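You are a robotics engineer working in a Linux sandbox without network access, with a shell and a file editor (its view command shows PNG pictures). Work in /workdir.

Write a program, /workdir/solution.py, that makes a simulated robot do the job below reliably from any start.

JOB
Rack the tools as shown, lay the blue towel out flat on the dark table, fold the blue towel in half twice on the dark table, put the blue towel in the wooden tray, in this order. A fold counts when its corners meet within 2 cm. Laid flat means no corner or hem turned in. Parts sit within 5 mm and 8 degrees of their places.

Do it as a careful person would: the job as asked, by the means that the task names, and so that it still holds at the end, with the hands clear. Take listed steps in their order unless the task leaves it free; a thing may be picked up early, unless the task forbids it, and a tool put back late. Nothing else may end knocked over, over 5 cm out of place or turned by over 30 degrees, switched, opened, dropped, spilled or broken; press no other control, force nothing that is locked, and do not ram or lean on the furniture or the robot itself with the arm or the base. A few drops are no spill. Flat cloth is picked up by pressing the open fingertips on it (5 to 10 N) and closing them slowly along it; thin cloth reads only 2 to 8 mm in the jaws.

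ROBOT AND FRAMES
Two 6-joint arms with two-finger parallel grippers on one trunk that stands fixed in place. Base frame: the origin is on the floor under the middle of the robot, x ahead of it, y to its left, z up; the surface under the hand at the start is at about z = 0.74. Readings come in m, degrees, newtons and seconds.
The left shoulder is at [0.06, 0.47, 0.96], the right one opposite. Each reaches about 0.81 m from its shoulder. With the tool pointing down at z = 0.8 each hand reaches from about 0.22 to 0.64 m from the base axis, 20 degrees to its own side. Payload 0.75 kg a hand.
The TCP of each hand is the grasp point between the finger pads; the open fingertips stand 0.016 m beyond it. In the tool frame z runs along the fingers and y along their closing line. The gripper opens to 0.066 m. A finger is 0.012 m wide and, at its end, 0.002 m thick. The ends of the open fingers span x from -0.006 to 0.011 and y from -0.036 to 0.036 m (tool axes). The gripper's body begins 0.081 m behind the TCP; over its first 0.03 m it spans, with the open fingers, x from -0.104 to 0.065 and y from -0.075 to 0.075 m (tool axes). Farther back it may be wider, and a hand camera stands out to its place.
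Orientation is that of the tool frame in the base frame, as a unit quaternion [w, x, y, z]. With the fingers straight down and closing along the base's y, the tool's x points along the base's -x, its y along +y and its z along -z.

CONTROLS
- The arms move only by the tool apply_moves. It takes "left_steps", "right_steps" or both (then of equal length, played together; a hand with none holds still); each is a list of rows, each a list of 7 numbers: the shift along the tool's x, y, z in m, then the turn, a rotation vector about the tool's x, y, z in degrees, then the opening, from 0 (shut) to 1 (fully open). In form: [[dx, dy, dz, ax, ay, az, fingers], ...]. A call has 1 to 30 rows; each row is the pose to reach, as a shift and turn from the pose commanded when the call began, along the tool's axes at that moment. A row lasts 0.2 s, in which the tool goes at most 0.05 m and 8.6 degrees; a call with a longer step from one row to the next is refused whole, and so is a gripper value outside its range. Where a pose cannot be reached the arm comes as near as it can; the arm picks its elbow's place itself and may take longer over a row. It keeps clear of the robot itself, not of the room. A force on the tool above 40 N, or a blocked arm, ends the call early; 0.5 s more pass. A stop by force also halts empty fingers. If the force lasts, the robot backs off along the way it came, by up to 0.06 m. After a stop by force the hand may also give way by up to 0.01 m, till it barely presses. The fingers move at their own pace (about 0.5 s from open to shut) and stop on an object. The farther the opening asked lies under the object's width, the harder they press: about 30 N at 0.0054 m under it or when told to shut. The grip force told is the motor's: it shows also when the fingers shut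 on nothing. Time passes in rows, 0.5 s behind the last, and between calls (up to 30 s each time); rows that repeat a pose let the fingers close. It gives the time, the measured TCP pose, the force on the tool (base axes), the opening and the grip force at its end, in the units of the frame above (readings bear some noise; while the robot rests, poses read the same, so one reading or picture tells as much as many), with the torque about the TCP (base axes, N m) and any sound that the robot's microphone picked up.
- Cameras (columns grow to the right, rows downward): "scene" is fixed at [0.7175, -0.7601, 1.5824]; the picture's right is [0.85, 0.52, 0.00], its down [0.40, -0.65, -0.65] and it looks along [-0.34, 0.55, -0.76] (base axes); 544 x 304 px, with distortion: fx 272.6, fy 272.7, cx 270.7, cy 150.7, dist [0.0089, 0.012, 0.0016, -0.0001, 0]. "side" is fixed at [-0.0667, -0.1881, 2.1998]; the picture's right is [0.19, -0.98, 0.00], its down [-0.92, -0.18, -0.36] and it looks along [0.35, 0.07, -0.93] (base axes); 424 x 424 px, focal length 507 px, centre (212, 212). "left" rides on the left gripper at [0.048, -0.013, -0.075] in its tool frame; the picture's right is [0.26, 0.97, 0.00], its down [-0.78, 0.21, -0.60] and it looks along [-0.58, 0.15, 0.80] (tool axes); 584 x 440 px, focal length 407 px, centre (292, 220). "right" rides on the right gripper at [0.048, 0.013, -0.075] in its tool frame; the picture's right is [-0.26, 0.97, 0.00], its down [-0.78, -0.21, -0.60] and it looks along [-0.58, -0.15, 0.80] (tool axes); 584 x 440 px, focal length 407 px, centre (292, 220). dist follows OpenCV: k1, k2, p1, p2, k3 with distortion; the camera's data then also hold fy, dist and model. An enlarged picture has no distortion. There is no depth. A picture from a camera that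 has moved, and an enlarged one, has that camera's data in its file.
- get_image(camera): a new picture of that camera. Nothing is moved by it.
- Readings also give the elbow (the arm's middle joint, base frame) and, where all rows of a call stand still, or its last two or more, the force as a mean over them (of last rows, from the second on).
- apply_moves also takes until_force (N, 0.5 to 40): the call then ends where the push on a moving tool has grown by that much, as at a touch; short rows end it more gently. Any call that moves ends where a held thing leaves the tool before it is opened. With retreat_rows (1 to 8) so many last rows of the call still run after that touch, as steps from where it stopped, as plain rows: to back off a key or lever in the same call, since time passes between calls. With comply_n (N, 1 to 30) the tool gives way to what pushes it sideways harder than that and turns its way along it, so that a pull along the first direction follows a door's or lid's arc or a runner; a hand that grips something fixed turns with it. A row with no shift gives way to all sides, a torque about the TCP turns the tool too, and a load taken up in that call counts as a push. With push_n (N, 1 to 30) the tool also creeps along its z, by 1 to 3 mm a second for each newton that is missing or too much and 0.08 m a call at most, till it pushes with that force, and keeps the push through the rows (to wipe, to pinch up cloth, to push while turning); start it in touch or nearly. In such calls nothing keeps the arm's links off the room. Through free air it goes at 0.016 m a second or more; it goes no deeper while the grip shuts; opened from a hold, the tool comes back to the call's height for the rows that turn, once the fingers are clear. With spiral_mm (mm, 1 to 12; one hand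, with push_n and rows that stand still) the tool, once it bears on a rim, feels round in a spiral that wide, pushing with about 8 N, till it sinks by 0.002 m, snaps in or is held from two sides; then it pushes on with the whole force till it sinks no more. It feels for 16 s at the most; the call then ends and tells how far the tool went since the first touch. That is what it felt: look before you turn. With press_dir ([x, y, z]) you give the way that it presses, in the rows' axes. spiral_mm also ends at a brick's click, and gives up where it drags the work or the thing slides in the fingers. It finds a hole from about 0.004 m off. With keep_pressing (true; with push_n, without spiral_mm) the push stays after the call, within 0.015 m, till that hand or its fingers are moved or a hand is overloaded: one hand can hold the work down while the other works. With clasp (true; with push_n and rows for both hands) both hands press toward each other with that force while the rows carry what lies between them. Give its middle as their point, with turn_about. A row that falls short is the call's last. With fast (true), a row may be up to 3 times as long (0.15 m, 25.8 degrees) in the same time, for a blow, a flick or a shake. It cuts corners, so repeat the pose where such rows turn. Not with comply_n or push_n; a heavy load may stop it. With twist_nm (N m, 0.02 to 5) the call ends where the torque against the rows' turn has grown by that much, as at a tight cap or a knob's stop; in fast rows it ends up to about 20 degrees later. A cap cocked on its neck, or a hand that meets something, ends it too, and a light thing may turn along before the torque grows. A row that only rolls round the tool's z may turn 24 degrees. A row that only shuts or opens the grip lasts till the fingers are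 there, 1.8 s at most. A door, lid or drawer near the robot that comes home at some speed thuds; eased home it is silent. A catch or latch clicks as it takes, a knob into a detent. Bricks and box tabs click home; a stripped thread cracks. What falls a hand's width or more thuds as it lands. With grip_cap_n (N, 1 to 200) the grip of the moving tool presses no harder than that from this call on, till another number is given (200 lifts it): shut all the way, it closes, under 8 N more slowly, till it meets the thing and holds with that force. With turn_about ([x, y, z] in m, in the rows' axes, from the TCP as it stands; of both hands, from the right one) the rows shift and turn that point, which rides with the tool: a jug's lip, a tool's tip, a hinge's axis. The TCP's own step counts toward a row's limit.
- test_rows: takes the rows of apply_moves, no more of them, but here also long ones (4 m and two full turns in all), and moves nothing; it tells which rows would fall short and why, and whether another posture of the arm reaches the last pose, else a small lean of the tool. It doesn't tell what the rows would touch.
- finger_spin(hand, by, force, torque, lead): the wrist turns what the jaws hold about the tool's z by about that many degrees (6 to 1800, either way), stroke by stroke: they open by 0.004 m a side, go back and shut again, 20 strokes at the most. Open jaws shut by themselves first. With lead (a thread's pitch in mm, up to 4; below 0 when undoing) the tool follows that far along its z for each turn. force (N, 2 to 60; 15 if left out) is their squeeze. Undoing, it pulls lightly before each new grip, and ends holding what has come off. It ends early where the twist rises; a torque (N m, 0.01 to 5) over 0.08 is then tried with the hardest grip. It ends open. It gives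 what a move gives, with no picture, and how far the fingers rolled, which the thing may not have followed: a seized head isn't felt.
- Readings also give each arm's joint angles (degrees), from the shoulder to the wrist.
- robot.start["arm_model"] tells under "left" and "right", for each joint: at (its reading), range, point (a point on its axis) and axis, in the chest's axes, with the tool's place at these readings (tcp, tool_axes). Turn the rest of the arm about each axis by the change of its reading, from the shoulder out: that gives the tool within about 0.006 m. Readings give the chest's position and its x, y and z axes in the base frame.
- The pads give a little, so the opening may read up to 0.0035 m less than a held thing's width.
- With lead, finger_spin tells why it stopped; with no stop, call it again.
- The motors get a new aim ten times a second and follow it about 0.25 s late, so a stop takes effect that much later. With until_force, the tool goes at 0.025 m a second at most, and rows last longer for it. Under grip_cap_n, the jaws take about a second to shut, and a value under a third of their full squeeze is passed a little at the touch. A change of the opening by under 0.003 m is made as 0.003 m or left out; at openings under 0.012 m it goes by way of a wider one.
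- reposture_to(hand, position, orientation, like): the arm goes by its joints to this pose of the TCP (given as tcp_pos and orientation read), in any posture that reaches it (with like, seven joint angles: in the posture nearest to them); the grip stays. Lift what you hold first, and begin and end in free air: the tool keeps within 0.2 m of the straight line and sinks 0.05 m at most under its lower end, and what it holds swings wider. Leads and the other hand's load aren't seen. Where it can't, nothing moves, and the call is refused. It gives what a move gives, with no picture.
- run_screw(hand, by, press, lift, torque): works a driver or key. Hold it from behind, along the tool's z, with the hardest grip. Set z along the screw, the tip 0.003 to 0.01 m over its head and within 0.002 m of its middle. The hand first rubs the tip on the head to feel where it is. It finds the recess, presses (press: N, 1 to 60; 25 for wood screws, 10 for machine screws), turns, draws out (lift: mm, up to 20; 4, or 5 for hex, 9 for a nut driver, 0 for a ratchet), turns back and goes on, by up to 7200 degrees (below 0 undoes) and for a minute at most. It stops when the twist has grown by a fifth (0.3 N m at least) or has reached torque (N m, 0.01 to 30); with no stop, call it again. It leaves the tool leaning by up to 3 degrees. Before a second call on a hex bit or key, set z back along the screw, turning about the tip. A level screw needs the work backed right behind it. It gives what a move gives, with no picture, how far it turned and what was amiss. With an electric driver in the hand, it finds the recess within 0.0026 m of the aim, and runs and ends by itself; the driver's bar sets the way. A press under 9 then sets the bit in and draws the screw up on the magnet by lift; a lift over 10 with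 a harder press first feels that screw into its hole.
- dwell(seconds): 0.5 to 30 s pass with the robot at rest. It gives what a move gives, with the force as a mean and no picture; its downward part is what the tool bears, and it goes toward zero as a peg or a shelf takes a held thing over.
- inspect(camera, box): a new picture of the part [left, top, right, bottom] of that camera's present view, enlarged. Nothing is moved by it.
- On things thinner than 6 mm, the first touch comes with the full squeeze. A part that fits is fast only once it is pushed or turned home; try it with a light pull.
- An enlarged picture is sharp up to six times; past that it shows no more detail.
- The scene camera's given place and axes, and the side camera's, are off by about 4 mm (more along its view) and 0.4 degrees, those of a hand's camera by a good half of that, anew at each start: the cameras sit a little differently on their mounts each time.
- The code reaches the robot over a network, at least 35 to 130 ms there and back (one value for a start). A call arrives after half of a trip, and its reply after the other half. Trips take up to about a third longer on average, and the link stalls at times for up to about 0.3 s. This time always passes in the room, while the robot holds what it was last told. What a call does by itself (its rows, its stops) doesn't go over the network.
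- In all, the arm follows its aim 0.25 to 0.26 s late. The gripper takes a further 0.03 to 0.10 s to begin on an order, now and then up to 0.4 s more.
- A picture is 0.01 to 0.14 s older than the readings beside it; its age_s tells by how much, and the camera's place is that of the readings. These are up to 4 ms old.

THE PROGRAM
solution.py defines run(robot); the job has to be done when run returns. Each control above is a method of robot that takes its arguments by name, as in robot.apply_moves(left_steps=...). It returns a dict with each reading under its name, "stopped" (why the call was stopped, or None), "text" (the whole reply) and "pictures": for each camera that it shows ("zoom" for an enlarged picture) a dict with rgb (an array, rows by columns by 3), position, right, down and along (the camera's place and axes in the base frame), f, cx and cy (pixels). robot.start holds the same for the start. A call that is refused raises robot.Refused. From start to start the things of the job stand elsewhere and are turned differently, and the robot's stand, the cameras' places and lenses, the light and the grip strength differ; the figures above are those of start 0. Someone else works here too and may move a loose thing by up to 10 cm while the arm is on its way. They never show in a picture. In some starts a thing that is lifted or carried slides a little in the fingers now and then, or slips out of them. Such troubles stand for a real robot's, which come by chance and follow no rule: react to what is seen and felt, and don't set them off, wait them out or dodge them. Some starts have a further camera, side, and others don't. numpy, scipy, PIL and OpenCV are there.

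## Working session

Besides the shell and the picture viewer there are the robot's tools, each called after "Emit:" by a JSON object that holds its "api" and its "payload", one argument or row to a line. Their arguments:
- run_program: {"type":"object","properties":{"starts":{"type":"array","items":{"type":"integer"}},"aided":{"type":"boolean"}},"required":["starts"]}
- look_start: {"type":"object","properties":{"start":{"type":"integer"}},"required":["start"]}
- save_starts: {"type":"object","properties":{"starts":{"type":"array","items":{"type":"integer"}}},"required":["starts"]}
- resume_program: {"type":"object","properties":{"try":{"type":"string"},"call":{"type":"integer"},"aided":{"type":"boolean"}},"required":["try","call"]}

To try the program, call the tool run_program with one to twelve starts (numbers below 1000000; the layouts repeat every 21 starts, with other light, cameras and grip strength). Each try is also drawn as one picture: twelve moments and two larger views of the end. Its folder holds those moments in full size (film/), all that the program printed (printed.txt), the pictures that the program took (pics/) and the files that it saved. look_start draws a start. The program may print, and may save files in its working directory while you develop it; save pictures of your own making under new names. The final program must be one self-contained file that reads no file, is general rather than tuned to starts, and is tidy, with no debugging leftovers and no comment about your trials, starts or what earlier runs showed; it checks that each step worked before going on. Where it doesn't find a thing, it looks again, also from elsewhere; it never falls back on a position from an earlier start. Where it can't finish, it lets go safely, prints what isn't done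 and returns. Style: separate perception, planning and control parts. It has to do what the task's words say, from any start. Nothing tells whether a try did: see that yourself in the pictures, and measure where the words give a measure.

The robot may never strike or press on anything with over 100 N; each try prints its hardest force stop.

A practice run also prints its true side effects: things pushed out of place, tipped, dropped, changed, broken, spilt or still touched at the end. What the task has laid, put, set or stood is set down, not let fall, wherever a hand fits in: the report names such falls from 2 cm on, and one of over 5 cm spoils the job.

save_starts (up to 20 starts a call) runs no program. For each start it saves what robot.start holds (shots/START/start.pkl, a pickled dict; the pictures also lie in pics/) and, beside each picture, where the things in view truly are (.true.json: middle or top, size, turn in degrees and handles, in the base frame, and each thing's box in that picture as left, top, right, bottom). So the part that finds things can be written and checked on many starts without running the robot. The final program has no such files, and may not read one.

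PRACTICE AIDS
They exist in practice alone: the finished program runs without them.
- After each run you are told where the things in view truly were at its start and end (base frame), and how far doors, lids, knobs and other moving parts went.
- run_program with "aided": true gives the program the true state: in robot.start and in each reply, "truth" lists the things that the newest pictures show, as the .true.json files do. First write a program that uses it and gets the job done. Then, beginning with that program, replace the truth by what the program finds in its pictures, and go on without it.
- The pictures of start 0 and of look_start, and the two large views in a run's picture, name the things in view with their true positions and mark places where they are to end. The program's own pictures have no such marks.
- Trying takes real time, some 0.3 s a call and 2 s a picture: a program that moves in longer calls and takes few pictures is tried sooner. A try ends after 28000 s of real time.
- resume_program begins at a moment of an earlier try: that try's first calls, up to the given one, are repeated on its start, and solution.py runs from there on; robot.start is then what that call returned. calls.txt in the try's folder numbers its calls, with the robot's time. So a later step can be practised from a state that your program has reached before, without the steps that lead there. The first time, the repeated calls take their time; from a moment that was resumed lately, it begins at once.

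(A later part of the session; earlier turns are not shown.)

```bash
cd /workdir; cat src/h_towel_plan.py
```

```text
# ======================================================================================
# Planning: where and how to work the towel
# ======================================================================================

PINCH_OPENING = 0.056
PACKET_LEAN = 11.0  # of the hand that turns up the second fold, toward its outer finger
# Its way in that: how far outside the edge the outer fingertip is, how high, and the opening.
TURN_UP = ((0.007, 0.0, 0.066), (-0.007, -0.001, 0.048), (-0.021, 0.018, 0.040), (-0.032, 0.028, 0.040), (-0.027, 0.003, 0.048), (-0.034, 0.006, 0.014))
PACKET_READING = (0.00275, 0.0095)  # of jaws that hold all layers of the folded towel by their faces
RIDGE_READING = (0.003, 0.008)  # likewise, with both layers of the strip's ridge in them
FIRST_FOLD_X = 0.445
# The way of the hand that lays the folded towel in the tray: how far beyond the tray's middle, and how high.
TRAY_PATH = ((-0.32, 0.225), (-0.16, 0.18), (-0.09, 0.16), (-0.03, 0.11), (0.025, 0.055), (0.062, 0.028))
CLOTH_SQUEEZE, PACKET_SQUEEZE = 15.0, 20.0
TIP_DEPTH = 0.040  # from a tip of the cloth to the middle of a pinch that closes toward it
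SIDE_INSET, HEM_INSET = 0.022, 0.036  # from the short and the long edge to the middle of a pinch at a true corner
FINGER_HALF_WIDTH = 0.005
FOLD_INSET, OPEN_INSET = 0.012, 0.018  # from the strip's closed and its open edge to the pinches that make the second fold
RIDGE_DRAWS = (0.040, 0.032, 0.024)  # so far the pinch at the closed edge is drawn outward, which raises the ridge at the open one
RIDGE_HEIGHTS = ((0.018, 0.013), (0.034, 0.013), (0.048, 0.010))  # of that pinch and of the other hand's fingertips, for each try
TOP_SHORTER = (0.0035, 0.002)  # each fold lies so far from the middle, toward the half that comes to lie on top
TILT_CREEP = 0.00012  # for each degree of tilt, pressed fingers end so much farther out
BEFORE_TABLE = TABLE_FRONT - 0.04  # cloth that hangs here is wiped straight by the table's edge as it is drawn on
AHEAD, LEFTWARD = np.eye(2)

# A posture on the cloth, and the side (along the tool's y) of the inner finger.
Pinch = namedtuple("Pinch", "posture inner cost")
# The yaws of the hands that hold the cloth, the way from the right one to the left, how far the cloth hangs down,
# and whether the two tips of each hand are to stay level.
Hang = namedtuple("Hang", "yaws apart drop upright")


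def beyond_reach(planner, places, reach):
    return np.maximum(length(places - planner.model.shoulder[:2]) - reach, 0.0)


def plan_lane(planners, room):
    """A free strip along which the right hand can draw out the towel: where its tip is to end, and the direction."""
    x, y, angle = options(np.arange(0.33, 0.44, 0.01), np.arange(-0.12, 0.20, 0.01), np.arange(-60.0, -19.0, 5.0))
    tip, way = np.stack([x, y], -1), direction(angle)
    entry = tip - way * ((x - BEFORE_TABLE) / way[:, 0])[:, None]
    strip = entry[:, None] + np.linspace(0.0, 1.0, 14)[:, None] * (tip + 0.39 * way - entry)[:, None]
    cost = np.maximum(0.10 - room.distance(at_height(strip, TABLE_Z), ["base plate"]), 0.0).max(-1)
    cost += 2.0 * (beyond_reach(planners["right"], entry, 0.70) + beyond_reach(planners["right"], strip[:, -1], 0.66)
                   + beyond_reach(planners["left"], tip + 0.06 * way, 0.58))
    best = np.argmin(cost + 0.01 * np.abs(angle + 45.0) / 20 + 0.05 * length(tip - [0.36, 0.04]))
    return tip[best], way[best]


def plan_spot(planners, room):
    """Middle of the place for the flat towel, whose long edges run along the table's front edge."""
    centre = np.stack(options(np.arange(0.405, 0.426, 0.005), np.arange(-0.20, 0.16, 0.005)), -1)
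    half = np.array([TOWEL_SHORT, TOWEL_LONG]) / 2
    cost = 2.0 * room.crowding(centre - 0.02 * AHEAD, half + 0.02 * AHEAD, 0.04) + 0.4 * room.crowding(centre, half, 0.10)
    for hand in HANDS:
        hold = centre + (half - 0.025) * [1.0, SIDE[hand]]
        cost += (beyond_reach(planners[hand], hold, 0.56) / 0.15) ** 2 + 0.5 * room.crowding(hold, 0.0, 0.10, over=0.85)
    return centre[np.argmin(cost + 0.2 * length(centre - [0.42, -0.02]) + 25.0 * np.maximum(0.415 - centre[:, 0], 0.0))]


def plan_run(planners, room, y):
    """How far out the hanging towel may touch down, to be drawn toward the robot from there."""
    x = np.arange(0.50, 0.605, 0.01)
    middle = np.stack([x, 0 * x + y], -1)
    cost = np.maximum.accumulate(room.crowding(middle, (0.01, TOWEL_LONG / 2), 0.04))
    cost += sum(3.0 * beyond_reach(planners[hand], middle + SIDE[hand] * 0.16 * LEFTWARD, 0.65) for hand in HANDS)
    return x[np.argmin(cost - x)]


def ridge_choices(planner, place, along, slack):
    """Postures for a pinch that raises a ridge about along this way, with the lower corners of the fingers at the place."""
    flip, off, tilt = options((0.0, 180.0), np.unique(np.linspace(-slack, slack, 5)), np.arange(-45.0, 46.0, 3.0))
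    yaw = bearing(along) + flip + off
    poses = tool_at(at_height(place - TILT_CREEP * tilt[:, None] * direction(yaw), CLOTH_Z), attitude(yaw, tilt))
    poses = Pose(poses.p - poses.R[..., 0] * FINGER_HALF_WIDTH * np.clip(tilt / 4, -1.0, 1.0)[:, None], poses.R)
    ranking = planner.ranked(poses, (tilt / 30) ** 2 + np.abs(off) / 8, gap=0.006, most=100, opening=PINCH_OPENING, touch_table=True, other=False)
    return [Pinch(choice.posture, 1.0, choice.cost) for choice in ranking]


def plan_ridge(planners, closed, opened):
    """For pinches at these places of the strip: the hand for the closed side, its draw, and a Pinch for each hand after the draw."""
    along = unit(closed - opened)
    for draw in along * np.array(RIDGE_DRAWS)[:, None]:
        plans = [(far, draw, choose_together(planners, {far: ridge_choices(planners[far], closed + draw, along, 0.0),
                                                        OTHER[far]: ridge_choices(planners[OTHER[far]], opened + draw, along, 24.0)}, 0.024)) for far in HANDS]
        if any(plan[2] for plan in plans):
            return min((plan for plan in plans if plan[2]), key=lambda plan: sum(pinch.cost for pinch in plan[2].values()))
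    raise Trouble("the strip's middle is out of reach")


def pinch_choices(planner, places, inward, cost=0.0, later_turn=0.0, slack=25.0, anchored=False, onward=0.0, z=CLOTH_Z, **how):
    """Postures for a pinch at one of the places that closes about along the inward way, the best first.

    The fingers start either side of the place and meet there; if anchored, they meet where the inner one starts.
    The hand has to be able to go on by the onward shift.
    """
    places, inward = np.atleast_2d(places), np.atleast_2d(inward)
    index, flip, off, tilt = options(np.arange(len(places)), (-90.0, 90.0), np.unique(np.linspace(-slack, slack, 11)), np.arange(-24.0, 43.0, 6.0))
    closing = bearing(inward)[index] + off
    follow = direction(closing) * anchored * PINCH_OPENING / 2 + onward
    creep = direction(closing + flip) * TILT_CREEP * tilt[:, None]
    poses = tool_at(at_height(places[index] - creep, z), attitude(closing + flip, tilt))
    roll = wrap(closing + flip - planner.model.heading(places[index]))
    cost = (np.broadcast_to(cost, len(places))[index] + np.abs(off) / 20 + np.abs(tilt) / 30 + np.abs(roll) / 200
            + np.maximum(np.maximum(np.abs(roll), np.abs(roll + later_turn)) - 110.0, 0.0) / 20)
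    fine = planner.usable(Pose(poses.p + at_height(follow, 0.0), poses.R))[1] > 0
    fine &= places[index, 0] - np.abs(direction(closing)[:, 0]) * PINCH_OPENING / 2 > TABLE_FRONT + 0.008
    return [Pinch(choice.posture, -np.sign(flip[choice.index]), choice.cost)
            for choice in planner.ranked(poses, np.where(fine, cost, np.inf), gap=0.006, most=40, opening=PINCH_OPENING, touch_table=True, **how)]


def grip_at(corner):
    """Place and inward way of a pinch at this end of a long edge. It closes along the short edge, so that this hangs straight."""
    short_edge = across(corner.long_edge) * np.sign(across(corner.long_edge) @ corner.inward)
    return corner.place + SIDE_INSET * corner.long_edge + HEM_INSET * short_edge, short_edge


def plan_pinches(planners, places, **how):
    """A Pinch for each hand at its (places, inward ways[, cost, later turn]), or None."""
    return choose_together(planners, {hand: pinch_choices(planners[hand], *place, **how) for hand, place in places.items()})


def packet_pose(axes, edge, outward, floor, outside, height, opening):
    """The tool's pose at one station of its way round the folded towel's edge; the fingers' lean is taken into account."""
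    return tool_at(at_height(edge + (outside - opening / 2) * outward, floor + height + opening / 2 * np.sin(np.radians(PACKET_LEAN))), axes)


def plan_packet_grip(planner, edge, outward):
    """A leaning Pinch across this edge from which the hand can go all the way round it; None if there is none."""
    lean = turn(2, bearing(outward)) @ turn(1, PACKET_LEAN) @ turn(2, -bearing(outward))
    for pinch in pinch_choices(planner, edge + (TURN_UP[0][0] - MAX_OPENING / 2) * outward, -outward, slack=0.0, other=False):
        axes = lean @ planner.model.forward(pinch.posture).R
        postures, ease = zip(*(planner.usable(packet_pose(axes, edge, outward, CLOTH_Z, *station)) for station in TURN_UP))
        if min(ease) > 3.0:
            return {planner.arm.hand: pinch._replace(posture=postures[0])}
    return None


def hold_choices(planner, place, yaw, like, slack, upright, roll):
    """Postures with the fingertips at the place, at about this yaw and much like the posture given.

    If upright, both tips are level. The wrist rolls no farther than so much, since a full turn would twist the cloth.
    """
    axes = planner.model.forward(like).R
    pointing = turn(2, upright * (yaw - yaw_of(axes))) @ axes[:, 2]
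    off, toward, angle = options(np.linspace(-slack, slack, 7), (0.0, 180.0) if upright else np.arange(-80.0, 81.0, 20.0), np.arange(0.0, 100.0, 6.0))
    poses = tool_at(place, tipped(yaw + off, toward + (yaw + off if upright else planner.model.heading(place)), angle))
    cost = np.abs(off) / 15 + angle / 40 + length(poses.R[:, :, 2] - pointing) * 2.0
    cost[np.abs(planner.model.inverse(poses)[:, 5] - like[5]) > roll] = np.inf
    return planner.ranked(poses, cost, gap=0.005, most=60, touch_table=True, other=False)


def plan_holds(planners, places, yaws, like, upright=False):
    """Postures in which the hands hold the cloth at these places, much like the postures given."""
    for gap, *how in ((0.024, 10.0, upright, 220.0), (0.016, 10.0, False, 220.0), (0.012, 60.0, False, 220.0), (0.012, 60.0, False, 360.0)):
        found = choose_together(planners, {hand: hold_choices(planners[hand], places[hand], yaw, like[hand], *how) for hand, yaw in yaws.items()}, gap)
        if found is not None:
            return {hand: choice.posture for hand, choice in found.items()}
    note("no hold", places, yaws)  #DEV
    raise Trouble("the arms cannot hold the towel there")


def carrying_paths(planners, starts, goals, splits=2):
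    """Paths for the hands that hold the cloth. The distance between two hands changes evenly, and the arms keep apart."""
    models = {hand: planners[hand].model for hand in goals}
    paths = {hand: models[hand].glide(starts[hand], goal) for hand, goal in goals.items()}
    if len(goals) == 1:
        return paths
    t, half = np.linspace(0.0, 1.0, PATH_POINTS)[:, None], PATH_POINTS // 2
    tools = {hand: models[hand].forward(paths[hand]) for hand in HANDS}
    left, right = (tools[hand].p + tools[hand].R @ FINGERTIP for hand in HANDS)
    span = unit(left - right) * ((1 - t) * length(left[0] - right[0]) + t * length(left[-1] - right[-1]))
    tips = {hand: (left + right + SIDE[hand] * span) / 2 for hand in HANDS}
    paths = {hand: models[hand].glide(starts[hand], goals[hand], tips[hand] - tools[hand].R @ FINGERTIP) for hand in HANDS}
    gaps = planners["left"].gap_to_other(paths["left"], paths["right"])
    if not splits or gaps.min() > min(gaps[0], gaps[-1], 0.014) - 0.002:
        return paths
    halfway = plan_holds(planners, {hand: tips[hand][half] for hand in HANDS}, {hand: yaw_of(tools[hand].R[half]) for hand in HANDS},
                         {hand: paths[hand][half] for hand in HANDS})
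    first, second = (carrying_paths(planners, *ends, splits - 1) for ends in ((starts, halfway), (halfway, goals)))
    return {hand: np.concatenate([first[hand], second[hand][1:]])[::2] for hand in HANDS}


def plan_packet(planners, room):
    """Where the middle of the second fold is to lie, for the right hand to take the folded towel from there."""
    fold = np.stack(options([0.485], np.arange(-0.10, 0.06, 0.005)), -1)
    cost = room.crowding(fold - 0.13 * AHEAD, (0.13, 0.075), 0.04)
    return fold[np.argmin(cost + (beyond_reach(planners["right"], fold, 0.57) / 0.10) ** 2 + 0.5 * np.abs(fold[:, 1]))]
```

```bash
cd /workdir; sed -n 262,326p src/r_towel.py; cat src/z_job.py; cat tools/oc.py
```

```text
        corners = {hand: towel.outer_corner([1.0, SIDE[hand]]) for hand in HANDS}
        self.pin(corners, (self.spot[0] + TOWEL_SHORT / 2 - min(corner[0] for corner in corners.values())) * AHEAD)
        self.drag(corners)

    def lay_backward(self, hang):
        """Draw the cloth down toward the robot till the held hem hangs over the table's edge, and drag it back by its far corners.

        One hand at a time changes over, so that the towel cannot slide off.
        """
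        start, free = plan_run(self.planners, self.room, self.spot[1]), hang.drop + 0.018
        end = TABLE_FRONT - (0.015 if start > 0.515 else 0.035)
        self.bring(hang, ((start, self.spot[1]), free + 0.03), speed=0.15, hold=4)
        note('hung', start, corners_now(self))  #DEV
        run = ((start - 0.03, free + 0.008), (start - 0.11, free - 0.028), (start - 0.16, free - 0.065), (end + 0.02, 0.035), (end, 0.02))
        self.bring(hang, *[((x, self.spot[1]), height) for x, height in run])
        note('edge', corners_now(self), [(self.arms[h].fingertip * 1e3).round() for h in hang.yaws])  #DEV
        corners = {}
        for hand in HANDS:
            self.let_go([hand])
            view = self.view_from_above(hand, np.array([end + free - 0.03, self.spot[1] + SIDE[hand] * 0.15]), 0.30)
            towel = view and TowelMap([view])
            if not (towel and towel.found and towel.outline[:, 0].max() > TABLE_FRONT + 0.12):
                raise Slip
            corners[hand] = towel.outer_corner([1.0, SIDE[hand]])
            note('far', hand, corners[hand], corners_now(self, False))  #DEV
            self.pin({hand: corners[hand]}, (self.spot[0] + TOWEL_SHORT / 2 - end - free) * AHEAD)
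        self.drag(corners)

    def set_down(self):
        """Put on the table whatever the hands still hold, and open them."""
        idle = [hand for hand in HANDS if not self.holds(hand)]
        for hand in idle:
            if self.arms[hand].grip == 0 or self.arms[hand].fingertip[2] < TABLE_Z + 0.03:
                self.let_go([hand])
        for hand in sorted(HANDS, key=lambda hand: -self.arms[hand].fingertip[0]):
            arm = self.arms[hand]
            if self.holding() == [hand] and (arm.fingertip[2] > TABLE_Z + 0.08 or arm.fingertip[0] < TABLE_FRONT + 0.03):
                self.park(OTHER[hand])
                with suppress(Slip, Trouble):
                    for height in (max(arm.fingertip[2] - CLOTH_Z, 0.40), 0.04):
                        self.carry({hand: self.yaws()[hand]}, np.zeros(2), [(self.spot + [0.03, 0.05 * SIDE[hand]], height)])
            if arm.grip == 0:
                self.let_go([hand])

    def pick_heap(self, towel):
        """Pinch an outer tip of the heap with the right hand, a true corner if one shows."""
        rim = towel.outline[::6]
        share, inward, _ = towel.around(rim)
        places = rim + TIP_DEPTH * inward
        cost = 12.0 * share + sum(2.0 * (length(places - miss) < 0.04) for miss in self.misses)
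        cost -= sum(1.5 * (length(rim - corner.place) < 0.008) for corner in towel.corners() if corner.flaw < 1.0)
        found = self.plan({"right": (places, inward, cost)})
        if found is None:
            raise Trouble("the towel is out of reach")
        self.park("left")
        self.pinch(self.hover(found))

    def hang_and_draw(self, tip, way):
        """Let the towel hang from the right hand, then draw it over the table's edge so that its lowest tip trails."""
        arm, none = self.arms["right"], np.zeros(2)
        shoulder, here = arm.model.shoulder[:2], arm.fingertip[:2]
        entry = tip - way * (tip[0] - BEFORE_TABLE) / way[0]
        self.carry({"right": self.yaws()["right"]}, none, [(shoulder + unit(here - shoulder) * min(length(here - shoulder), 0.58), 0.458)], 0.2)
        for station in ((entry, 0.448), (entry, 0.298), (tip + 0.06 * way, 0.298), (tip + 0.38 * way, 0.033)):
            self.carry({"right": bearing(way) + 90.0 * np.sign(self.inner["right"])}, none, [station], 0.18)
# ======================================================================================
# The job
# ======================================================================================

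class Job:
    """The steps in their order; each begins only when the one before it is seen to hold."""

    def __init__(self, robot):
        self.body = Body(robot)
        robot.body = self.body; cv2.setNumThreads(1)  #DEV
        self.things = Things(self.body)
        self.racking, self.towel = Racking(self.body, self.things), TowelWork(self.body, self.things)

    def look_round(self):
        views = survey(self.body)
        pickle.dump({h: self.body.models[h].errors for h in HANDS}, open('/workdir/cal/%s.pkl' % hashlib_key(None), 'wb'))  #DEV
        self.racking.note_rests()
        self.towel.note_place(views)
        if "stand" in self.things.search(list(SHAPES), views):
            raise Trouble("the tool stand is not found")

    def work(self):
        self.look_round()
        for name in PARTS:
            self.racking.rack(name)
        note('RACKED', *[seated(self.body, n) for n in PARTS])  #DEV
        self.towel.fold_and_store()

    def clear_hands(self):
        """Put down whatever is still held, and take the hands away."""
        with suppress(Slip, Trouble):
            self.racking.free_hand()
        with suppress(Slip, Trouble):
            self.towel.set_down()
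        with suppress(Trouble):
            self.towel.park(*HANDS)

    def undone(self):
        return ["rack the " + name for name in PARTS if name not in self.racking.racked] + list(TOWEL_STEPS[self.towel.done:])


def run(robot):
    job = Job(robot)
    try:
        job.work()
    except Trouble as trouble:
        print("Stopped:", trouble)
    finally:
        job.clear_hands()
        print("Not done: " + "; ".join(job.undone()) if job.undone() else "The job is done.")
from lib import *
import re
def cover(view,opening,outward):
    side=np.sign(view.tool.R[:2,1]@outward)
    up,ahead=np.meshgrid(np.arange(0.001,0.04,0.001),(0.001,0.003,0.005),indexing='ij')
    spots=view.tool.p+(FINGERTIP+np.stack([ahead,side*(opening/2+0.0005)+0*up,-up],-1))@view.tool.R.T
    px=view.project(spots)[0]
    return view.sample(cv2.GaussianBlur(view.rgb[...,2].astype(np.float32),(0,0),1),px).mean(1),px
ims=[];lab=[]
for s in (113,114,122,115,116,117,120):
    run='070_start%d'%s;L,M,V=allviews(run)
    for l in open('/workdir/runs/%s/o.txt'%run):
        if 'scooped' in l:
            n=int(l[1:].split()[0]);cs=[c for c in sorted(V) if n-9<=c<=n and V[c].cam=='right'][-4:]
            for c in cs[:3]:
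                v=V[c];p,px=cover(v,v.read['right_gripper_width'],np.array([1.,0]))
                print(s,c,'%.0f'%(v.read['right_gripper_width']*1e3),(p[::2]).round().astype(int))
                im=v.rgb.copy()
                for q in px[::5].reshape(-1,2): cv2.circle(im,tuple(int(x) for x in q),1,(255,0,0),-1)
                ims.append(up(im)[100:400,200:520]);lab.append('%d:%d'%(s,c))
mont(ims,'/workdir/view/a.png',6,.8,lab)
```

```bash
cd /workdir; cat src/e_towel_sight.py
```

```text
# ======================================================================================
# Perception: the towel
# ======================================================================================

TOWEL_LONG, TOWEL_SHORT = 0.365, 0.265
TOWEL_DIAGONAL = float(np.hypot(TOWEL_LONG, TOWEL_SHORT))
FLAT_SIZE = np.array([0.379, 0.279])  # of the flat towel's outline in a map
FOLDED_SIZES = {1: np.array([0.379, 0.143]), 2: np.array([0.191, 0.143])}  # likewise, after so many true folds
FOLDED_SPARE = {1: np.array([0.012, 0.018]), 2: np.array([0.015, 0.013])}  # by how much these may be exceeded
CLOTH_Z = TABLE_Z + 0.002
LEAST_STRIPE_GAP = 0.0442  # beside a sound pinch on the middle stripe
ROUGH = 2.0  # the flaw of a hem's end that is no true corner


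def disc(radius):
    return cv2.getStructuringElement(cv2.MORPH_ELLIPSE, (2 * int(round(radius)) + 1,) * 2)


def largest_part(mask):
    labels, count = ndimage.label(mask)
    return labels == 1 + np.argmax(np.bincount(labels.ravel())[1:]) if count else mask > 0


def warmth(view):
    """Logarithm of red over blue at each pixel."""
    rgb = cv2.GaussianBlur(view.rgb.astype(np.float32), (0, 0), 0.6) + 8.0
    return np.log(rgb[..., 0] / rgb[..., 2])


def blue_part(view):
    rgb = cv2.GaussianBlur(view.rgb.astype(np.float32), (0, 0), 1.0)
    blue = (warmth(view) < -0.1) & (rgb[..., 2] > rgb[..., 1]) & (rgb[..., 2] > 35)
    return cv2.morphologyEx(blue.astype(np.uint8), cv2.MORPH_OPEN, disc(1))


def cloth_part(view, distance):
    """Pixels of the towel where it lies about so far off against the table, and how white each pixel is (0 to 1)."""
    per_metre = view.K[0, 0] / distance
    blue, warm = blue_part(view), warmth(view)
    body = cv2.morphologyEx(blue, cv2.MORPH_CLOSE, disc(0.008 * per_metre))
    near = cv2.dilate(body, disc(0.010 * per_metre))
    stripes = (cv2.erode(body - blue, disc(1)) & view.clear) > 0
    ground = ((cv2.dilate(near, disc(0.015 * per_metre)) - near) & view.clear) > 0
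    if stripes.sum() < 20 or ground.sum() < 20:
        return body, np.zeros_like(warm)
    white = np.median(warm[stripes])
    pale = warm < (white + np.median(warm[ground])) / 2
    darkest = cv2.erode(cv2.GaussianBlur(warm, (0, 0), 1.0), disc(0.009 * per_metre))
    return (cv2.morphologyEx(body | (near & pale), cv2.MORPH_OPEN, disc(1)),
            np.clip((warm - darkest) / np.maximum(white - darkest, 0.08), 0.0, 1.0))


def way_to_stripe(views, place, way):
    """How far along the way from this place the nearest white stripe lies; None if none shows."""
    steps = np.arange(-0.05, 0.05, 0.0005)
    spots = at_height(place + steps[:, None, None] * way + np.linspace(-0.008, 0.012, 6)[:, None] * across(way), CLOTH_Z)
    view = max(views, key=lambda v: v.sees(spots).mean())
    profile = view.sample(warmth(view), view.project(spots)[0]).mean(1)
    ridge = ndimage.gaussian_filter1d(profile, 5.0) - ndimage.gaussian_filter1d(profile, 25.0)
    best = np.argmax(ridge * (np.abs(steps) < 0.021))
    return steps[best] if view.sees(spots[max(best - 20, 0):best + 20]).mean() > 0.9 and abs(steps[best]) < 0.02 else None


def stripe_gap(view):
    """How far apart the stripes lie either side of the shut fingers. They are drawn together if the pleat has rolled over."""
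    aside = np.arange(0.004, 0.042, 0.0005)
    side, ahead, out = np.meshgrid((-1.0, 1.0), (0.0075, 0.0135), aside, indexing="ij")
    spots = view.tool.p + (FINGERTIP + np.stack([ahead, side * out, 0.0 * out], -1)) @ view.tool.R.T
    profile = view.sample(warmth(view), view.project(spots)[0])
    narrow, wide = (ndimage.gaussian_filter1d(profile, sigma, mode="nearest") for sigma in (3.0, 14.0))
    return aside[np.argmax(narrow - wide, -1)].sum(0).min()


def way_to_edge(view, place, way, z):
    """How far along the way from this place the cloth ends; None if the view does not show that."""
    steps = np.arange(-0.02, 0.02, 0.0005)
    spots = at_height(place + steps[:, None, None] * way + np.linspace(-0.03, 0.03, 13)[:, None] * across(way), z)
    cloth = view.sample(cloth_part(view, length(view.pose.p - spots[0, 0]))[0].astype(np.float32), view.project(spots)[0])
    shown = view.sees(spots).all(0) & (cloth[0] > 0.5) & (cloth[-1] < 0.5)
    return steps[0] + 0.0005 * np.median(cloth[:, shown].sum(0)) if shown.sum() >= 3 else None


Tip = namedtuple("Tip", "place inward angle")
Corner = namedtuple("Corner", "place inward long_edge flaw")
Hem = namedtuple("Hem", "ends length")
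Rectangle = namedtuple("Rectangle", "centre axes size")


class TowelMap:
    """The towel's outline on the table, from one or more views."""

    def __init__(self, views, z=CLOTH_Z, chart=Chart((0.20, -0.90), (1.0, 0.55), 0.0015)):
        self.views, self.chart = views, chart
        votes, weights = np.zeros((2,) + chart.shape, np.float32)
        self.whiteness, best = np.zeros((2,) + chart.shape, np.float32)
        places = chart.places()
        for view in views:
            height = view.pose.p[2] - z
            weight = view.coverage(chart, z, 0.5) * (height ** 2 / (height ** 2 + length(places - view.pose.p[:2]) ** 2)) ** 4
            cloth, whiteness = cloth_part(view, 1.15 * height)
            votes += weight * view.flatten(cloth * 255, chart, z) / 255.0
            self.whiteness[weight > best] = view.flatten(whiteness, chart, z)[weight > best]
            best = np.maximum(best, weight)
            weights += weight
        self.seen = weights > 0
        self.mask = ndimage.binary_fill_holes(largest_part(votes > 0.55 * weights))
        self.area = self.mask.sum() * chart.step ** 2
        self.found = self.area > 0.001
        if self.found:
            contour = max(cv2.findContours(self.mask.astype(np.uint8), cv2.RETR_EXTERNAL, cv2.CHAIN_APPROX_NONE)[0], key=len)
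            self.outline = chart.place(contour[:, 0, ::-1])
            self.centre = places[self.mask].mean(0)

    def unseen_rim(self):
        """Places next to the outline that no view shows."""
        rim = cv2.dilate(self.mask.astype(np.uint8), disc(5)) > 0
        return self.chart.place(np.argwhere(rim & ~self.seen))

    def around(self, places, radius=0.03):
        """Within the radius of each place: the share of cloth, the way toward it and the share that is seen."""
        offsets = (np.argwhere(disc(8)) - 8) * radius / 8
        spots = np.asarray(places)[..., None, :] + offsets
        cloth = self.chart.sample(self.mask, spots)
        return cloth.mean(-1), unit(cloth @ offsets), self.chart.sample(self.seen, spots).mean(-1)

    def tips(self):
        """The pointed places of the outline that are in full view, sharpest first."""
        share, inward, seen = self.around(self.outline)
        share = ndimage.gaussian_filter1d(share, 1.5, mode="wrap")
        peaks = (share == ndimage.minimum_filter1d(share, int(0.04 / self.chart.step), mode="wrap")) & (share < 0.42) & (seen > 0.8)
        return sorted((Tip(self.outline[i], inward[i], 360.0 * share[i]) for i in np.flatnonzero(peaks)), key=lambda c: c.angle)

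    def tip_near(self, place, reach):
        return min((c for c in self.tips() if length(c.place - place) < reach), key=lambda c: length(c.place - place), default=None)

    def stripes_near(self, place):
        """The direction of the stripes on the cloth round this place."""
        chart = Chart.around(place, 0.045, 0.001)
        inside = cv2.erode((self.chart.sample(self.mask, chart.places()) > 0.9).astype(np.uint8), disc(3))
        total = 0j
        for view in self.views:
            shade = cv2.GaussianBlur(view.flatten(warmth(view), chart, CLOTH_Z), (0, 0), 1.0)
            slope = np.gradient(shade, axis=0) + 1j * np.gradient(shade, axis=1)
            total += (slope ** 2)[(inside & cv2.erode(view.coverage(chart).astype(np.uint8), disc(3))) > 0].sum()
        return across(direction(np.degrees(np.angle(total)) / 2))

    def corner(self, tip):
        """The tip as a corner of the towel. Its flaw is under 1 if it looks like a true one that lies flat."""
        first = np.argmin(length(self.outline - tip.place))
        middles, edges, crooked = [], [], []
        for step in (1, -1):
            run = self.outline[(first + step * np.arange(45)) % len(self.outline)]
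            run = run[np.abs(length(run - tip.place) - 0.029) < 0.021]
            if len(run) < 5:
                return Corner(tip.place, tip.inward, across(tip.inward), np.inf)
            middles.append(run.mean(0))
            edge = np.linalg.svd(run - middles[-1])[2][0]
            edges.append(edge * np.sign(edge @ (middles[-1] - tip.place)))
            crooked.append(np.std(run @ across(edge)))
        normals = across(np.array(edges))
        meeting = np.linalg.lstsq(normals, (normals * middles).sum(1), rcond=None)[0]
        stripes = self.stripes_near(tip.place + 0.035 * tip.inward)
        skew = np.abs(normals @ stripes)
        flaws = (abs(edges[0] @ edges[1]) / 0.3, skew.min() / 0.25, length(meeting - tip.place) / 0.008, max(crooked) / 0.0018)
        return Corner(meeting if flaws[2] < 1 else tip.place, unit(edges[0] + edges[1]), edges[np.argmin(skew)], max(flaws))

    def corners(self):
        return [self.corner(tip) for tip in self.tips()]

    def stripes_follow(self, start, end):
        """The share of this line on which the stripes run along it."""
        chart = Chart(np.minimum(start, end) - 0.04, np.maximum(start, end) + 0.04, 0.002)
        shade = ndimage.gaussian_filter(self.chart.sample(self.whiteness, chart.places()), 1.0)
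        slope = (np.gradient(shade, axis=0) + 1j * np.gradient(shade, axis=1)) / complex(*across(unit(end - start)))
        grain = ndimage.gaussian_filter(slope ** 2 * ndimage.binary_erosion(self.chart.sample(self.mask, chart.places()) > 0.5, disc(2)), 5.0)
        return np.mean(chart.sample(np.cos(np.angle(grain)) * (grain != 0), np.linspace(start, end, 20)) > 0.7)

    def rough_end(self, tip, way, inward):
        """A corner that stands for this crumpled tip, where a long edge ends that runs this way with the cloth inward of it."""
        along, depth = np.array([way, inward]) @ (self.outline - tip).T
        beside = depth[(np.abs(along + 0.022) < 0.006) & (np.abs(depth) < 0.05)]
        return Corner(tip + inward * (beside.min() - 0.004 if len(beside) else 0.0), unit(inward - way), -way, ROUGH)

    def hems_from_corners(self):
        """Long edges that lie uppermost all the way from a true corner to another tip."""
        hems = []
        for corner, end in permutations(self.corners(), 2):
            way, span = unit(end.place - corner.place), length(end.place - corner.place)
            if corner.flaw <= min(1.6, end.flaw) and 0.27 < span < TOWEL_LONG + 0.03 and corner.long_edge @ way > 0.9:
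                inward = across(way) * np.sign(across(way) @ corner.inward)
                if self.stripes_follow(corner.place + 0.035 * (inward + way), end.place + 0.025 * inward - 0.08 * way) > 0.6:
                    true = end.flaw < 1.3 and end.long_edge @ way < -0.9 and end.inward @ inward > 0
                    hems.append(Hem([corner, end if true else self.rough_end(end.place, way, inward)], span))
        return hems

    def hems_on_outline(self):
        """The stretches of the outline where a long edge lies open: a stripe runs along it at a set depth."""
        rim = ndimage.gaussian_filter1d(self.outline, 2.0, axis=0, mode="wrap")
        along = unit(np.roll(rim, -5, 0) - np.roll(rim, 5, 0))
        inward = across(along) * np.sign(self.chart.sample(self.mask, rim + 0.006 * across(along)).mean() - 0.5)
        depths = np.arange(0.001, 0.028, 0.001)
        white = self.chart.sample(self.whiteness, rim[:, None] + depths[:, None] * inward[:, None]) > 0.5
        deepest = (white * depths).max(1)
        corners = [c for c in self.corners() if c.flaw < 1.3]
        hems = []
        for low, high in ((0.0015, 0.008), (0.0095, 0.018)):
            good = ndimage.median_filter((deepest > low) & (deepest < high), 25, mode="wrap")
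            order = np.roll(np.arange(len(rim)), -np.argmin(good))
            for (part,) in ndimage.find_objects(ndimage.label(good[order])[0]):
                run = order[part]
                if len(run) < 60:
                    continue
                ends = []
                for piece in (run[:24], run[:-25:-1]):
                    edge = unit(rim[piece[-1]] - rim[piece[6]])
                    rough = Corner(rim[piece[0]], unit(edge + unit(inward[piece[6:]].mean(0))), edge, ROUGH)
                    ends.append(next((c for c in corners if length(c.place - rough.place) < 0.035 and c.long_edge @ edge > 0.9), rough))
                line = np.concatenate([[ends[0].place], rim[run[20:-20:10]], [ends[1].place]])
                hems.append(Hem(ends, length(np.diff(line, axis=0)).sum()))
        return hems

    def gaps(self, places):
        """How far these places are from the outline."""
        return length(np.asarray(places)[..., None, :] - self.outline).min(-1)

    def misfit(self, size):
        """How far the outline is from being a rectangle of this size, the longer side first."""
        box = self.rectangle()
        return max(np.abs(box.size - size).max(), self.gaps(box.centre + (square_rim(21) * box.size) @ box.axes).max())

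    def share(self):
        """How much of the flat towel's area shows."""
        return self.area / FLAT_SIZE.prod()

    def unevenness(self):
        """Under 1 if the whole towel shows, with straight edges and four square corners."""
        return max((1.0 - self.share()) / 0.045, self.misfit(FLAT_SIZE) / 0.0155)

    def is_folded(self, times, leeway):
        """Whether the outline is that of the towel folded so many times with its corners on each other."""
        excess = self.rectangle().size - FOLDED_SIZES[times]
        return (excess < FOLDED_SPARE[times] + leeway).all() and self.misfit(FOLDED_SIZES[times]) < 0.023 + leeway

    def lies_in(self, box):
        return (np.abs((self.outline - box.centre) @ box.axes.T) < box.size / 2 + 0.004).all()

    def outer_corner(self, way):
        return self.outline[np.argmax(self.outline @ way)]

    def middle_line(self, place, way):
        """The middle of the cloth on the line through this place."""
        steps = np.arange(-0.25, 0.25, 0.001)
        line = place + steps[:, None] * way
        cloth = self.chart.sample(self.mask, line[:, None] + np.linspace(-0.015, 0.015, 7)[:, None] * across(way)).mean(1)
        return cloth @ line / cloth.sum()

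    def edge_from(self, place, way):
        """Where the cloth ends on the way from this place."""
        steps = np.arange(0.0005, 0.1, 0.001)
        return place + way * 0.001 * self.chart.sample(self.mask, place + steps[:, None] * way).sum()

    def middle_from_stripe(self, way):
        """How far along the way the towel's middle line lies from the stripe next to it."""
        found = [way_to_stripe(self.views, self.middle_line(self.centre + side * across(way), way), way) for side in np.linspace(-0.1, 0.1, 7)]
        return np.clip(-np.median([step for step in found if step is not None] or 0.0), -0.004, 0.004)

    def rectangle(self):
        """The smallest rectangle round the outline; its first axis is the longer one."""
        centre, size, angle = cv2.minAreaRect(self.outline.astype(np.float32))
        if size[0] < size[1]:
            size, angle = size[::-1], angle + 90.0
        return Rectangle(np.array(centre), turn(2, angle)[:2, :2].T, np.array(size))
```

```bash
cd /workdir; cat src/m_control.py
```

```text
# ======================================================================================
# Control: moving the arms
# ======================================================================================

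TIME_LIMIT = 2000.0  # no new attempt is begun after so many seconds
NO_CAP = 200.0  # the grip cap that leaves the full squeeze
SLACK = np.array([0.12, 0.85, 0.37, 0.1, 0.15, 0.1])  # how far each joint's friction lets it trail its command, either way
JOINT_STIFFNESS = 4.0  # N m a degree
TOOL_STIFFNESS = 800.0  # N a metre, upward


class Arm:
    """What is known of one arm: its model, the joint angles last commanded and the latest readings."""

    def __init__(self, hand, start):
        self.hand = hand
        self.model = ArmModel(hand, start)
        self.take_readings(start)
        self.command = self.joints
        self.command_known = True
        self.slack, self.sag = np.zeros((2, 6))
        self.grip = self.width

    def take_readings(self, reply):
        w, x, y, z = reply[self.hand + "_orientation"]
        self.read = Pose(np.array(reply[self.hand + "_tcp_pos"]), Rotation.from_quat([x, y, z, w]).as_matrix())
        self.angles = [float(angle) for angle in reply[self.hand + "_joint angles"]]
        self.force = np.array(reply.get(self.hand + "_mean force", reply[self.hand + "_force"]))
        self.width = reply[self.hand + "_gripper_width"]
        self.squeeze = reply[self.hand + "_finger_force"]

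    @property
    def joints(self):
        return self.model.true_joints(self.read, self.angles)

    @property
    def command(self):
        """The true joint angles that the arm would have without the sag and friction of its joints."""
        return self._sent + self.model.errors[:6]

    @command.setter
    def command(self, q):
        self._sent = q - self.model.errors[:6]

    @property
    def pose(self):
        """Where the tool truly is."""
        return self.model.forward(self.joints)

    @property
    def aim(self):
        return self.model.forward(self.command)

    @property
    def fingertip(self):
        return self.pose.p + self.pose.R @ FINGERTIP

    def allowing_for_lag(self, target):
        """The aim that brings the tool to the target if it keeps its present lag."""
        pose, aim = self.pose, self.aim
        return Pose(target.p + aim.p - pose.p, aim.R @ pose.R.T @ target.R)

    def take_commands(self, path):
        """Note the commands that were just run. Over short moves the sag is averaged, since each ends a little off by chance."""
        weight = 1.0 if np.abs(path[-1] - self.command).max() > 4.0 else 0.75
        for step in np.diff(np.vstack([self.command, path]), axis=0):
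            self.slack = np.clip(self.slack + step, -SLACK, SLACK)
        self.command = path[-1]
        self.sag += weight * (self.command - self.slack - self.joints - self.sag)

    def leading(self, target):
        """Commands that take up the joints' slack at once and then lead the tool straight to the target."""
        path = self.model.straight(self.joints, target)
        way = path[-1] - (self.command - self.slack - self.sag)
        return np.vstack([self.command, path + self.sag + np.where(np.abs(way) > 0.06, np.sign(way) * SLACK, self.slack)])

    def give_under(self, force):
        """How far the commands have to run ahead of the joints for a push of this force straight down."""
        heights = self.model.forward(self.joints + 0.01 * np.vstack([np.zeros(6), np.eye(6)])).p[:, 2]
        return force * (heights[0] - heights[1:]) / np.radians(0.01) / JOINT_STIFFNESS

    def rows(self, path, grips):
        p, R = self.model.forward(self._sent)
        poses = self.model.forward(path - self.model.errors[:6])
        shifts, turns = (poses.p - p) @ R, to_rotvec(R.T @ poses.R)
        return np.column_stack([shifts, turns, np.clip(grips / MAX_OPENING, 0.0, 1.0)]).tolist()


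def eased(count):
    """Fractions of a way for so many rows, with a gentle start and end."""
    speed = np.minimum(np.minimum(np.arange(count) + 1, count - np.arange(count)), 2.5)
    return np.cumsum(speed) / speed.sum()


def resampled(path, fractions):
    return np.stack([np.interp(fractions, np.linspace(0.0, 1.0, len(path)), column) for column in path.T], -1)


class Body:
    """Both arms and the cameras. All poses and angles are true ones; the readings' errors are dealt with here."""

    ROW_TIME = 0.2

    def __init__(self, robot):
        self.robot = robot
        self.room = Room()
        self.arms = {hand: Arm(hand, robot.start) for hand in HANDS}
        self.models = {hand: arm.model for hand, arm in self.arms.items()}
        self.planners = {hand: Planner(self.arms[hand], self.arms[OTHER[hand]], self.room) for hand in HANDS}
        self.fixed_cameras = [name for name in robot.start["pictures"] if name not in HANDS]
        self.reply = robot.start

    def _call(self, name, **arguments):
        try:
            self.reply = getattr(self.robot, name)(**arguments)
        except self.robot.Refused as refusal:
            note('REFUSED', name, refusal)  #DEV
            raise Trouble("the robot refused a call: %s" % refusal) from refusal
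        for arm in self.arms.values():
            arm.take_readings(self.reply)

    def look(self, camera, box=None):
        """A new view, or this part of it enlarged, with the robot's own parts marked as blocked."""
        if box is None:
            picture = self.robot.get_image(camera=camera)["pictures"][camera]
        else:
            picture = self.robot.inspect(camera=camera, box=box)["pictures"]["zoom"]
        view = View(picture, self.models[camera], self.arms[camera].width) if camera in HANDS else View(picture)
        for hand, arm in self.arms.items():
            if hand != camera:
                view.hide_balls(*arm.model.balls(arm.joints, arm.width))
        return view

    def check_time(self):
        if self.reply["t"] > TIME_LIMIT:
            raise Trouble("the work has taken too long")

    def wait(self, seconds):
        self._call("dwell", seconds=seconds)

    def play(self, rows, grips=None, **how):
        """Run rows of joint angles, the same number for each hand. Returns whether all of them were run."""
        count = len(next(iter(rows.values())))
        grips = {hand: np.broadcast_to((grips or {}).get(hand, self.arms[hand].grip), count) for hand in rows}
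        for part in np.array_split(np.arange(count), -(-count // 30)):
            steps = {hand + "_steps": self.arms[hand].rows(rows[hand][part], grips[hand][part]) for hand in rows}
            self._call("apply_moves", **steps, **how)
            cut_short = bool(self.reply["stopped"]) or any("out of reach" in key for key in self.reply)
            for hand in rows:
                arm = self.arms[hand]
                arm.grip = float(grips[hand][part[-1]])
                arm.take_commands(rows[hand][part])
                if cut_short:
                    arm.command, arm.command_known, arm.sag = arm.joints, False, np.zeros(6)
                elif "push_n" in how:
                    aim = arm.aim
                    way = aim.R @ how.get("press_dir", (0.0, 0.0, 1.0))
                    crept = way * ((arm.pose.p - aim.p) @ way + 0.003)
                    arm.command, arm.command_known = arm.model.inverse(Pose(aim.p + crept, aim.R)), False
            if cut_short:
                return False
        return True

    def follow(self, paths, speed=0.2, hold=0, grips=None, **how):
        """Lead the hands along their paths in step, at this speed at the most, and stay for some rows."""
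        fine = np.linspace(0.0, 1.0, 129)
        costs = np.full(128, 1e-4)
        for hand, path in paths.items():
            q = resampled(path, fine)
            p, R = self.models[hand].forward(q)
            costs = np.max([costs, length(np.diff(p, axis=0)) / (speed * self.ROW_TIME), np.abs(np.diff(q, axis=0)).max(1) / 12.0,
                            length(to_rotvec(np.swapaxes(R[:-1], 1, 2) @ R[1:])) / 7.8], 0)
        count = int(np.ceil(costs.sum()))
        while np.diff(eased(count), prepend=0.0).max() * costs.sum() > 1.0:
            count += 1
        stations = np.interp(np.append(eased(count), [1.0] * hold) * costs.sum(), np.append(0.0, np.cumsum(costs)), fine)
        return self.play({hand: resampled(path, stations) for hand, path in paths.items()}, grips, **how)

    def glide(self, goals, speed=0.2, hold=0, grips=None):
        """Go straight to these postures."""
        paths = {hand: self.models[hand].glide(self.arms[hand].command, goal) for hand, goal in goals.items()}
        return self.follow(paths, speed, hold, grips)

    def travel(self, goals, speed=0.2, hold=0, grips=None, gap=0.03, **how):
        """Go to these postures by free routes; both arms at once if they keep clear of each other that way."""
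        for hand in goals:
            self.regain_command(hand)
        if len(goals) == 2:
            paths = {hand: self.planners[hand].route(goal, gap, other=False, **how) for hand, goal in goals.items()}
            apart = [self.planners["left"].clearance(paths["left"], other=other, **how) for other in (paths["right"], False)]
            if (apart[0] >= np.minimum(apart[1], min(apart[0][0], apart[0][-1], 0.03))).all():
                return self.follow(paths, speed, hold, grips)
        order = sorted(goals, key=lambda hand: -self.planners[hand].clearance(goals[hand], **how))
        return all([self.follow({hand: self.planners[hand].route(goals[hand], gap, **how)}, speed, hold, grips) for hand in order])

    def shift(self, aims, speed=0.1, hold=0, grips=None, **how):
        """Move the aims straight to poses nearby."""
        paths = {hand: self.models[hand].straight(self.arms[hand].command, aim) for hand, aim in aims.items()}
        for hand, path in paths.items():
            if np.abs(np.diff(path, axis=0)).max() > 20.0:
                paths[hand] = self.models[hand].glide(self.arms[hand].command, path[-1])
        return self.follow(paths, speed, hold, grips, **how)

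    def lift(self, hands, height, speed=0.1, **how):
        """Raise the hands by this height, or by as much of it as their joints allow."""
        aims = {}
        for hand in hands:
            arm = self.arms[hand]
            ease = arm.model.ease(arm.model.straight(arm.command, raised(arm.aim, height)))
            aims[hand] = raised(arm.aim, height * np.cumprod(ease[1:] > min(ease[0], 0.0) - 1.0).mean())
        return self.shift(aims, speed, **how)

    def settle(self, targets, speed=0.08, **how):
        """Move so that the tools, not just their aims, come to the targets."""
        return self.shift({hand: self.arms[hand].allowing_for_lag(t) for hand, t in targets.items()}, speed, 1, **how)

    def steer(self, targets, speed=0.08):
        """Bring the tools straight to targets nearby, as exactly as the joints' friction allows."""
        return self.follow({hand: self.arms[hand].leading(target) for hand, target in targets.items()}, speed, 1)

    def sweep(self, hand, target, opening):
        """Lead the tool straight to a target nearby while its fingers go evenly to this opening."""
        arm, t = self.arms[hand], np.append(eased(4), 1.0)
        return self.play({hand: resampled(arm.leading(target), t)}, {hand: arm.grip + t * (opening - arm.grip)})

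    def home_in(self, hand, target, tolerance):
        """Come down to just over the target, and try for a while to get plumb over it within the tolerance."""
        for count, height in enumerate((0.009, 0.0045, 0.004, 0.0035, 0.003, 0.003)):
            if count < 2 or length((self.arms[hand].pose.p - target.p)[:2]) > tolerance:
                self.steer({hand: raised(target, height)})
                miss(self, hand, raised(target, height))  #DEV

    def sink(self, hand, goal, force, beyond=0.0):
        """Go plumb down to the goal or so far beyond, pushing with up to this force or till something clicks; then ease off.

        Returns how far over the goal the tool stays, and whether there was a click.
        """
        arm, push, click = self.arms[hand], 0.0, False
        for _ in range(25):
            height, more = arm.pose.p[2] - goal.p[2], min(4.0, force + 0.5 - push)
            if click or push >= force or height < 0.0015 - beyond:
                break
            if push > 2.5:
                plumb = 0.6 * (arm.model.inverse(raised(goal, height)) - arm.joints)
                went = self.follow({hand: np.array([arm.command, arm.command + plumb + arm.give_under(more)])}, 0.08, 1)
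            else:
                push, more = push / 2, min(more, TOOL_STIFFNESS * (height + beyond))
                went = self.steer({hand: raised(goal, height - more / TOOL_STIFFNESS)})
            push = max(push + more - TOOL_STIFFNESS * (height - (arm.pose.p[2] - goal.p[2])), 0.0) * went
            click = "snap" in (self.reply.get("heard") or "")
            miss(self, hand, goal, 'push %.0f' % push)  #DEV
            if not went:
                break
        if push > 2.5:
            self.follow({hand: np.array([arm.command, arm.command - arm.give_under(np.clip(arm.force[2], 0.0, push))])}, 0.08, 1)
            miss(self, hand, goal, 'eased')  #DEV
        return arm.pose.p[2] - goal.p[2], click

    def set_grips(self, grips, rows=1, **how):
        """Open or shut the fingers evenly over so many rows, the arms at rest."""
        t = np.arange(1, rows + 1) / rows
        ramps = {hand: self.arms[hand].grip + t * (grip - self.arms[hand].grip) for hand, grip in grips.items()}
        return self.play({hand: np.tile(self.arms[hand].command, (rows, 1)) for hand in grips}, ramps, **how)

    def pushing(self, hands, force, way=-UP):
        """What a call needs to push with this force: one hand this way, two hands each along its fingers."""
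        first, *others = hands
        return {"push_n": force} if others else {"push_n": force, "press_dir": (self.arms[first].aim.R.T @ way).tolist()}

    def press(self, hands, force, rows, way=-UP, **how):
        """Creep on till the tools push with that force."""
        return self.set_grips({hand: self.arms[hand].grip for hand in hands}, rows, **self.pushing(hands, force, way), **how)

    def regain_command(self, hand):
        """In free air, give the arm an absolute pose again after a call that ended at an unknown one."""
        arm = self.arms[hand]
        if not arm.command_known:
            pose = raised(arm.read, 0.008)
            x, y, z, w = Rotation.from_matrix(pose.R).as_quat()
            with suppress(Trouble):
                self._call("reposture_to", hand=hand, position=pose.p.tolist(), orientation=[w, x, y, z], like=arm.angles)
                arm.command, arm.command_known = arm.model.inverse(pose) + arm.model.errors[:6], True
```

```bash
cd /workdir/tools; rm -f ../view/a.png; python oc.py 2>&1 | tr -s ' ' | cut -c1-150; cat ../exp/j1.py; cat build.sh; sed -n 255,262p ../src/r_towel.py; sed -n 243,256p ../src/r_towel.py
```

```text
113 529 42 [206 194 106 31 28 30 37 49 65 73 74 64 61 62 61 53 53 53 51 43]
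113 531 46 [238 240 239 238 237 238 239 243 242 243 252 254 248 209 37 40 50 54 55 47]
113 533 14 [216 213 210 208 205 202 198 193 185 184 185 178 179 174 151 32 21 23 30 37]
114 529 40 [167 161 149 93 27 29 34 41 46 47 46 45 40 39 40 38 35 35 35 32]
114 531 47 [175 175 175 176 174 165 160 150 140 133 119 106 65 16 23 29 27 28 31 31]
114 533 14 [173 175 174 173 173 171 170 166 156 146 135 122 107 98 84 26 13 15 16 20]
122 489 41 [64 29 34 38 46 58 70 77 78 77 74 66 65 66 60 58 58 59 54 52]
122 491 47 [245 245 252 255 255 255 255 255 254 255 239 209 200 36 27 31 40 49 47 44]
122 493 14 [251 251 254 255 255 255 255 255 253 250 242 232 221 201 94 21 21 23 34 40]
115 568 40 [76 63 60 59 59 59 59 59 57 58 58 57 51 48 47 45 39 40 40 39]
115 570 47 [79 63 61 61 63 61 62 62 61 60 62 61 56 51 53 52 46 45 45 45]
115 572 14 [75 60 59 58 58 56 55 55 54 52 52 49 43 43 40 34 35 34 30 31]
115 595 41 [49 29 32 40 49 57 62 63 63 63 63 62 56 52 52 52 45 45 46 43]
115 597 48 [69 47 48 49 50 55 61 64 64 63 65 64 60 57 55 56 50 47 47 49]
115 599 14 [56 43 40 41 43 46 48 52 56 59 62 60 55 54 50 43 44 43 38 38]
116 601 41 [185 143 88 36 42 52 61 66 67 67 66 62 57 56 57 51 50 50 50 46]
116 603 47 [112 64 57 59 60 62 64 67 69 70 69 66 60 60 60 56 53 55 55 52]
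116 605 14 [114 105 92 78 54 38 39 41 45 48 53 55 55 52 47 46 45 38 38 40]
117 616 41 [56 28 34 39 47 56 61 62 62 62 59 53 53 53 50 46 48 47 45 43]
117 618 48 [60 50 52 53 55 59 63 65 66 67 65 59 59 59 58 53 53 54 54 50]
117 620 14 [94 83 55 30 30 33 36 40 45 49 50 48 48 45 41 42 42 38 38 39]
120 669 41 [191 176 128 49 41 51 62 69 70 69 68 65 59 59 58 55 52 54 52 47]
120 671 47 [113 99 73 51 52 55 57 62 65 66 66 62 58 56 58 56 52 54 52 50]
120 673 14 [108 97 78 57 39 41 43 45 48 50 54 57 58 55 50 48 47 44 42 42]
TMAX=1250
def main(robot):
    job=Job(robot)
    job.look_round()
    for name in PARTS:
        try: job.racking.rack(name)
        except Trouble as e:
            note('FAIL',name,e);job.clear_hands()
            if name in STACK: break
    job.body.look('scene');note('RACKED', *[seated(job.body, n) for n in PARTS])
    job.towel.fold_and_store();note('DONE')
    job.clear_hands();print(job.undone())
#!/bin/bash
cd /workdir; (echo 'import os;os.environ["OMP_NUM_THREADS"]=os.environ["OPENBLAS_NUM_THREADS"]="1"'; cat src/*.py exp/dev.py exp/dev2.py exp/dev3.py "$@") > solution.py; python3 -m py_compile solution.py
python3 tools/lint.py solution.py; echo -n 0 > exp/counter
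        shifts = {hand: (np.clip(self.spot[0] + TOWEL_SHORT / 2 - corners[hand][0], 0.02, 0.14), aside + 0.004 * SIDE[hand]) for hand in HANDS}
        self.body.shift({hand: shifted(arm.aim, shifts[hand]) for hand, arm in self.arms.items()}, 0.05, 1, push_n=6.0)
        note('pulled', shifts, corners_now(self))  #DEV
        self.body.lift(HANDS, 0.09)

    def pull_in(self, towel):
        """Drag the towel that hangs over the table's edge onto the table."""
        corners = {hand: towel.outer_corner([1.0, SIDE[hand]]) for hand in HANDS}
        self.let_go(hang.yaws)

    def pin(self, corners, onward):
        """Press the fingertips on the cloth inside these far corners, from where the hands can go on by that shift."""
        places = {hand: (corner - [0.02, 0.035 * SIDE[hand]], LEFTWARD, 0.0, 0.0, 45.0, False, onward) for hand, corner in corners.items()}
        targets = self.hover(self.plan(places), 0.02)
        self.body.settle({hand: raised(t, 0.028) for hand, t in targets.items()})
        self.touch_down(targets, 6.0, keep_pressing=True)

    def drag(self, corners):
        """Slide the pinned far corners to where they belong, and lift the hands."""
        aside = np.clip(self.spot[1] - (corners["left"][1] + corners["right"][1]) / 2, -0.03, 0.03)
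        shifts = {hand: (np.clip(self.spot[0] + TOWEL_SHORT / 2 - corners[hand][0], 0.02, 0.14), aside + 0.004 * SIDE[hand]) for hand in HANDS}
        self.body.shift({hand: shifted(arm.aim, shifts[hand]) for hand, arm in self.arms.items()}, 0.05, 1, push_n=6.0)
```

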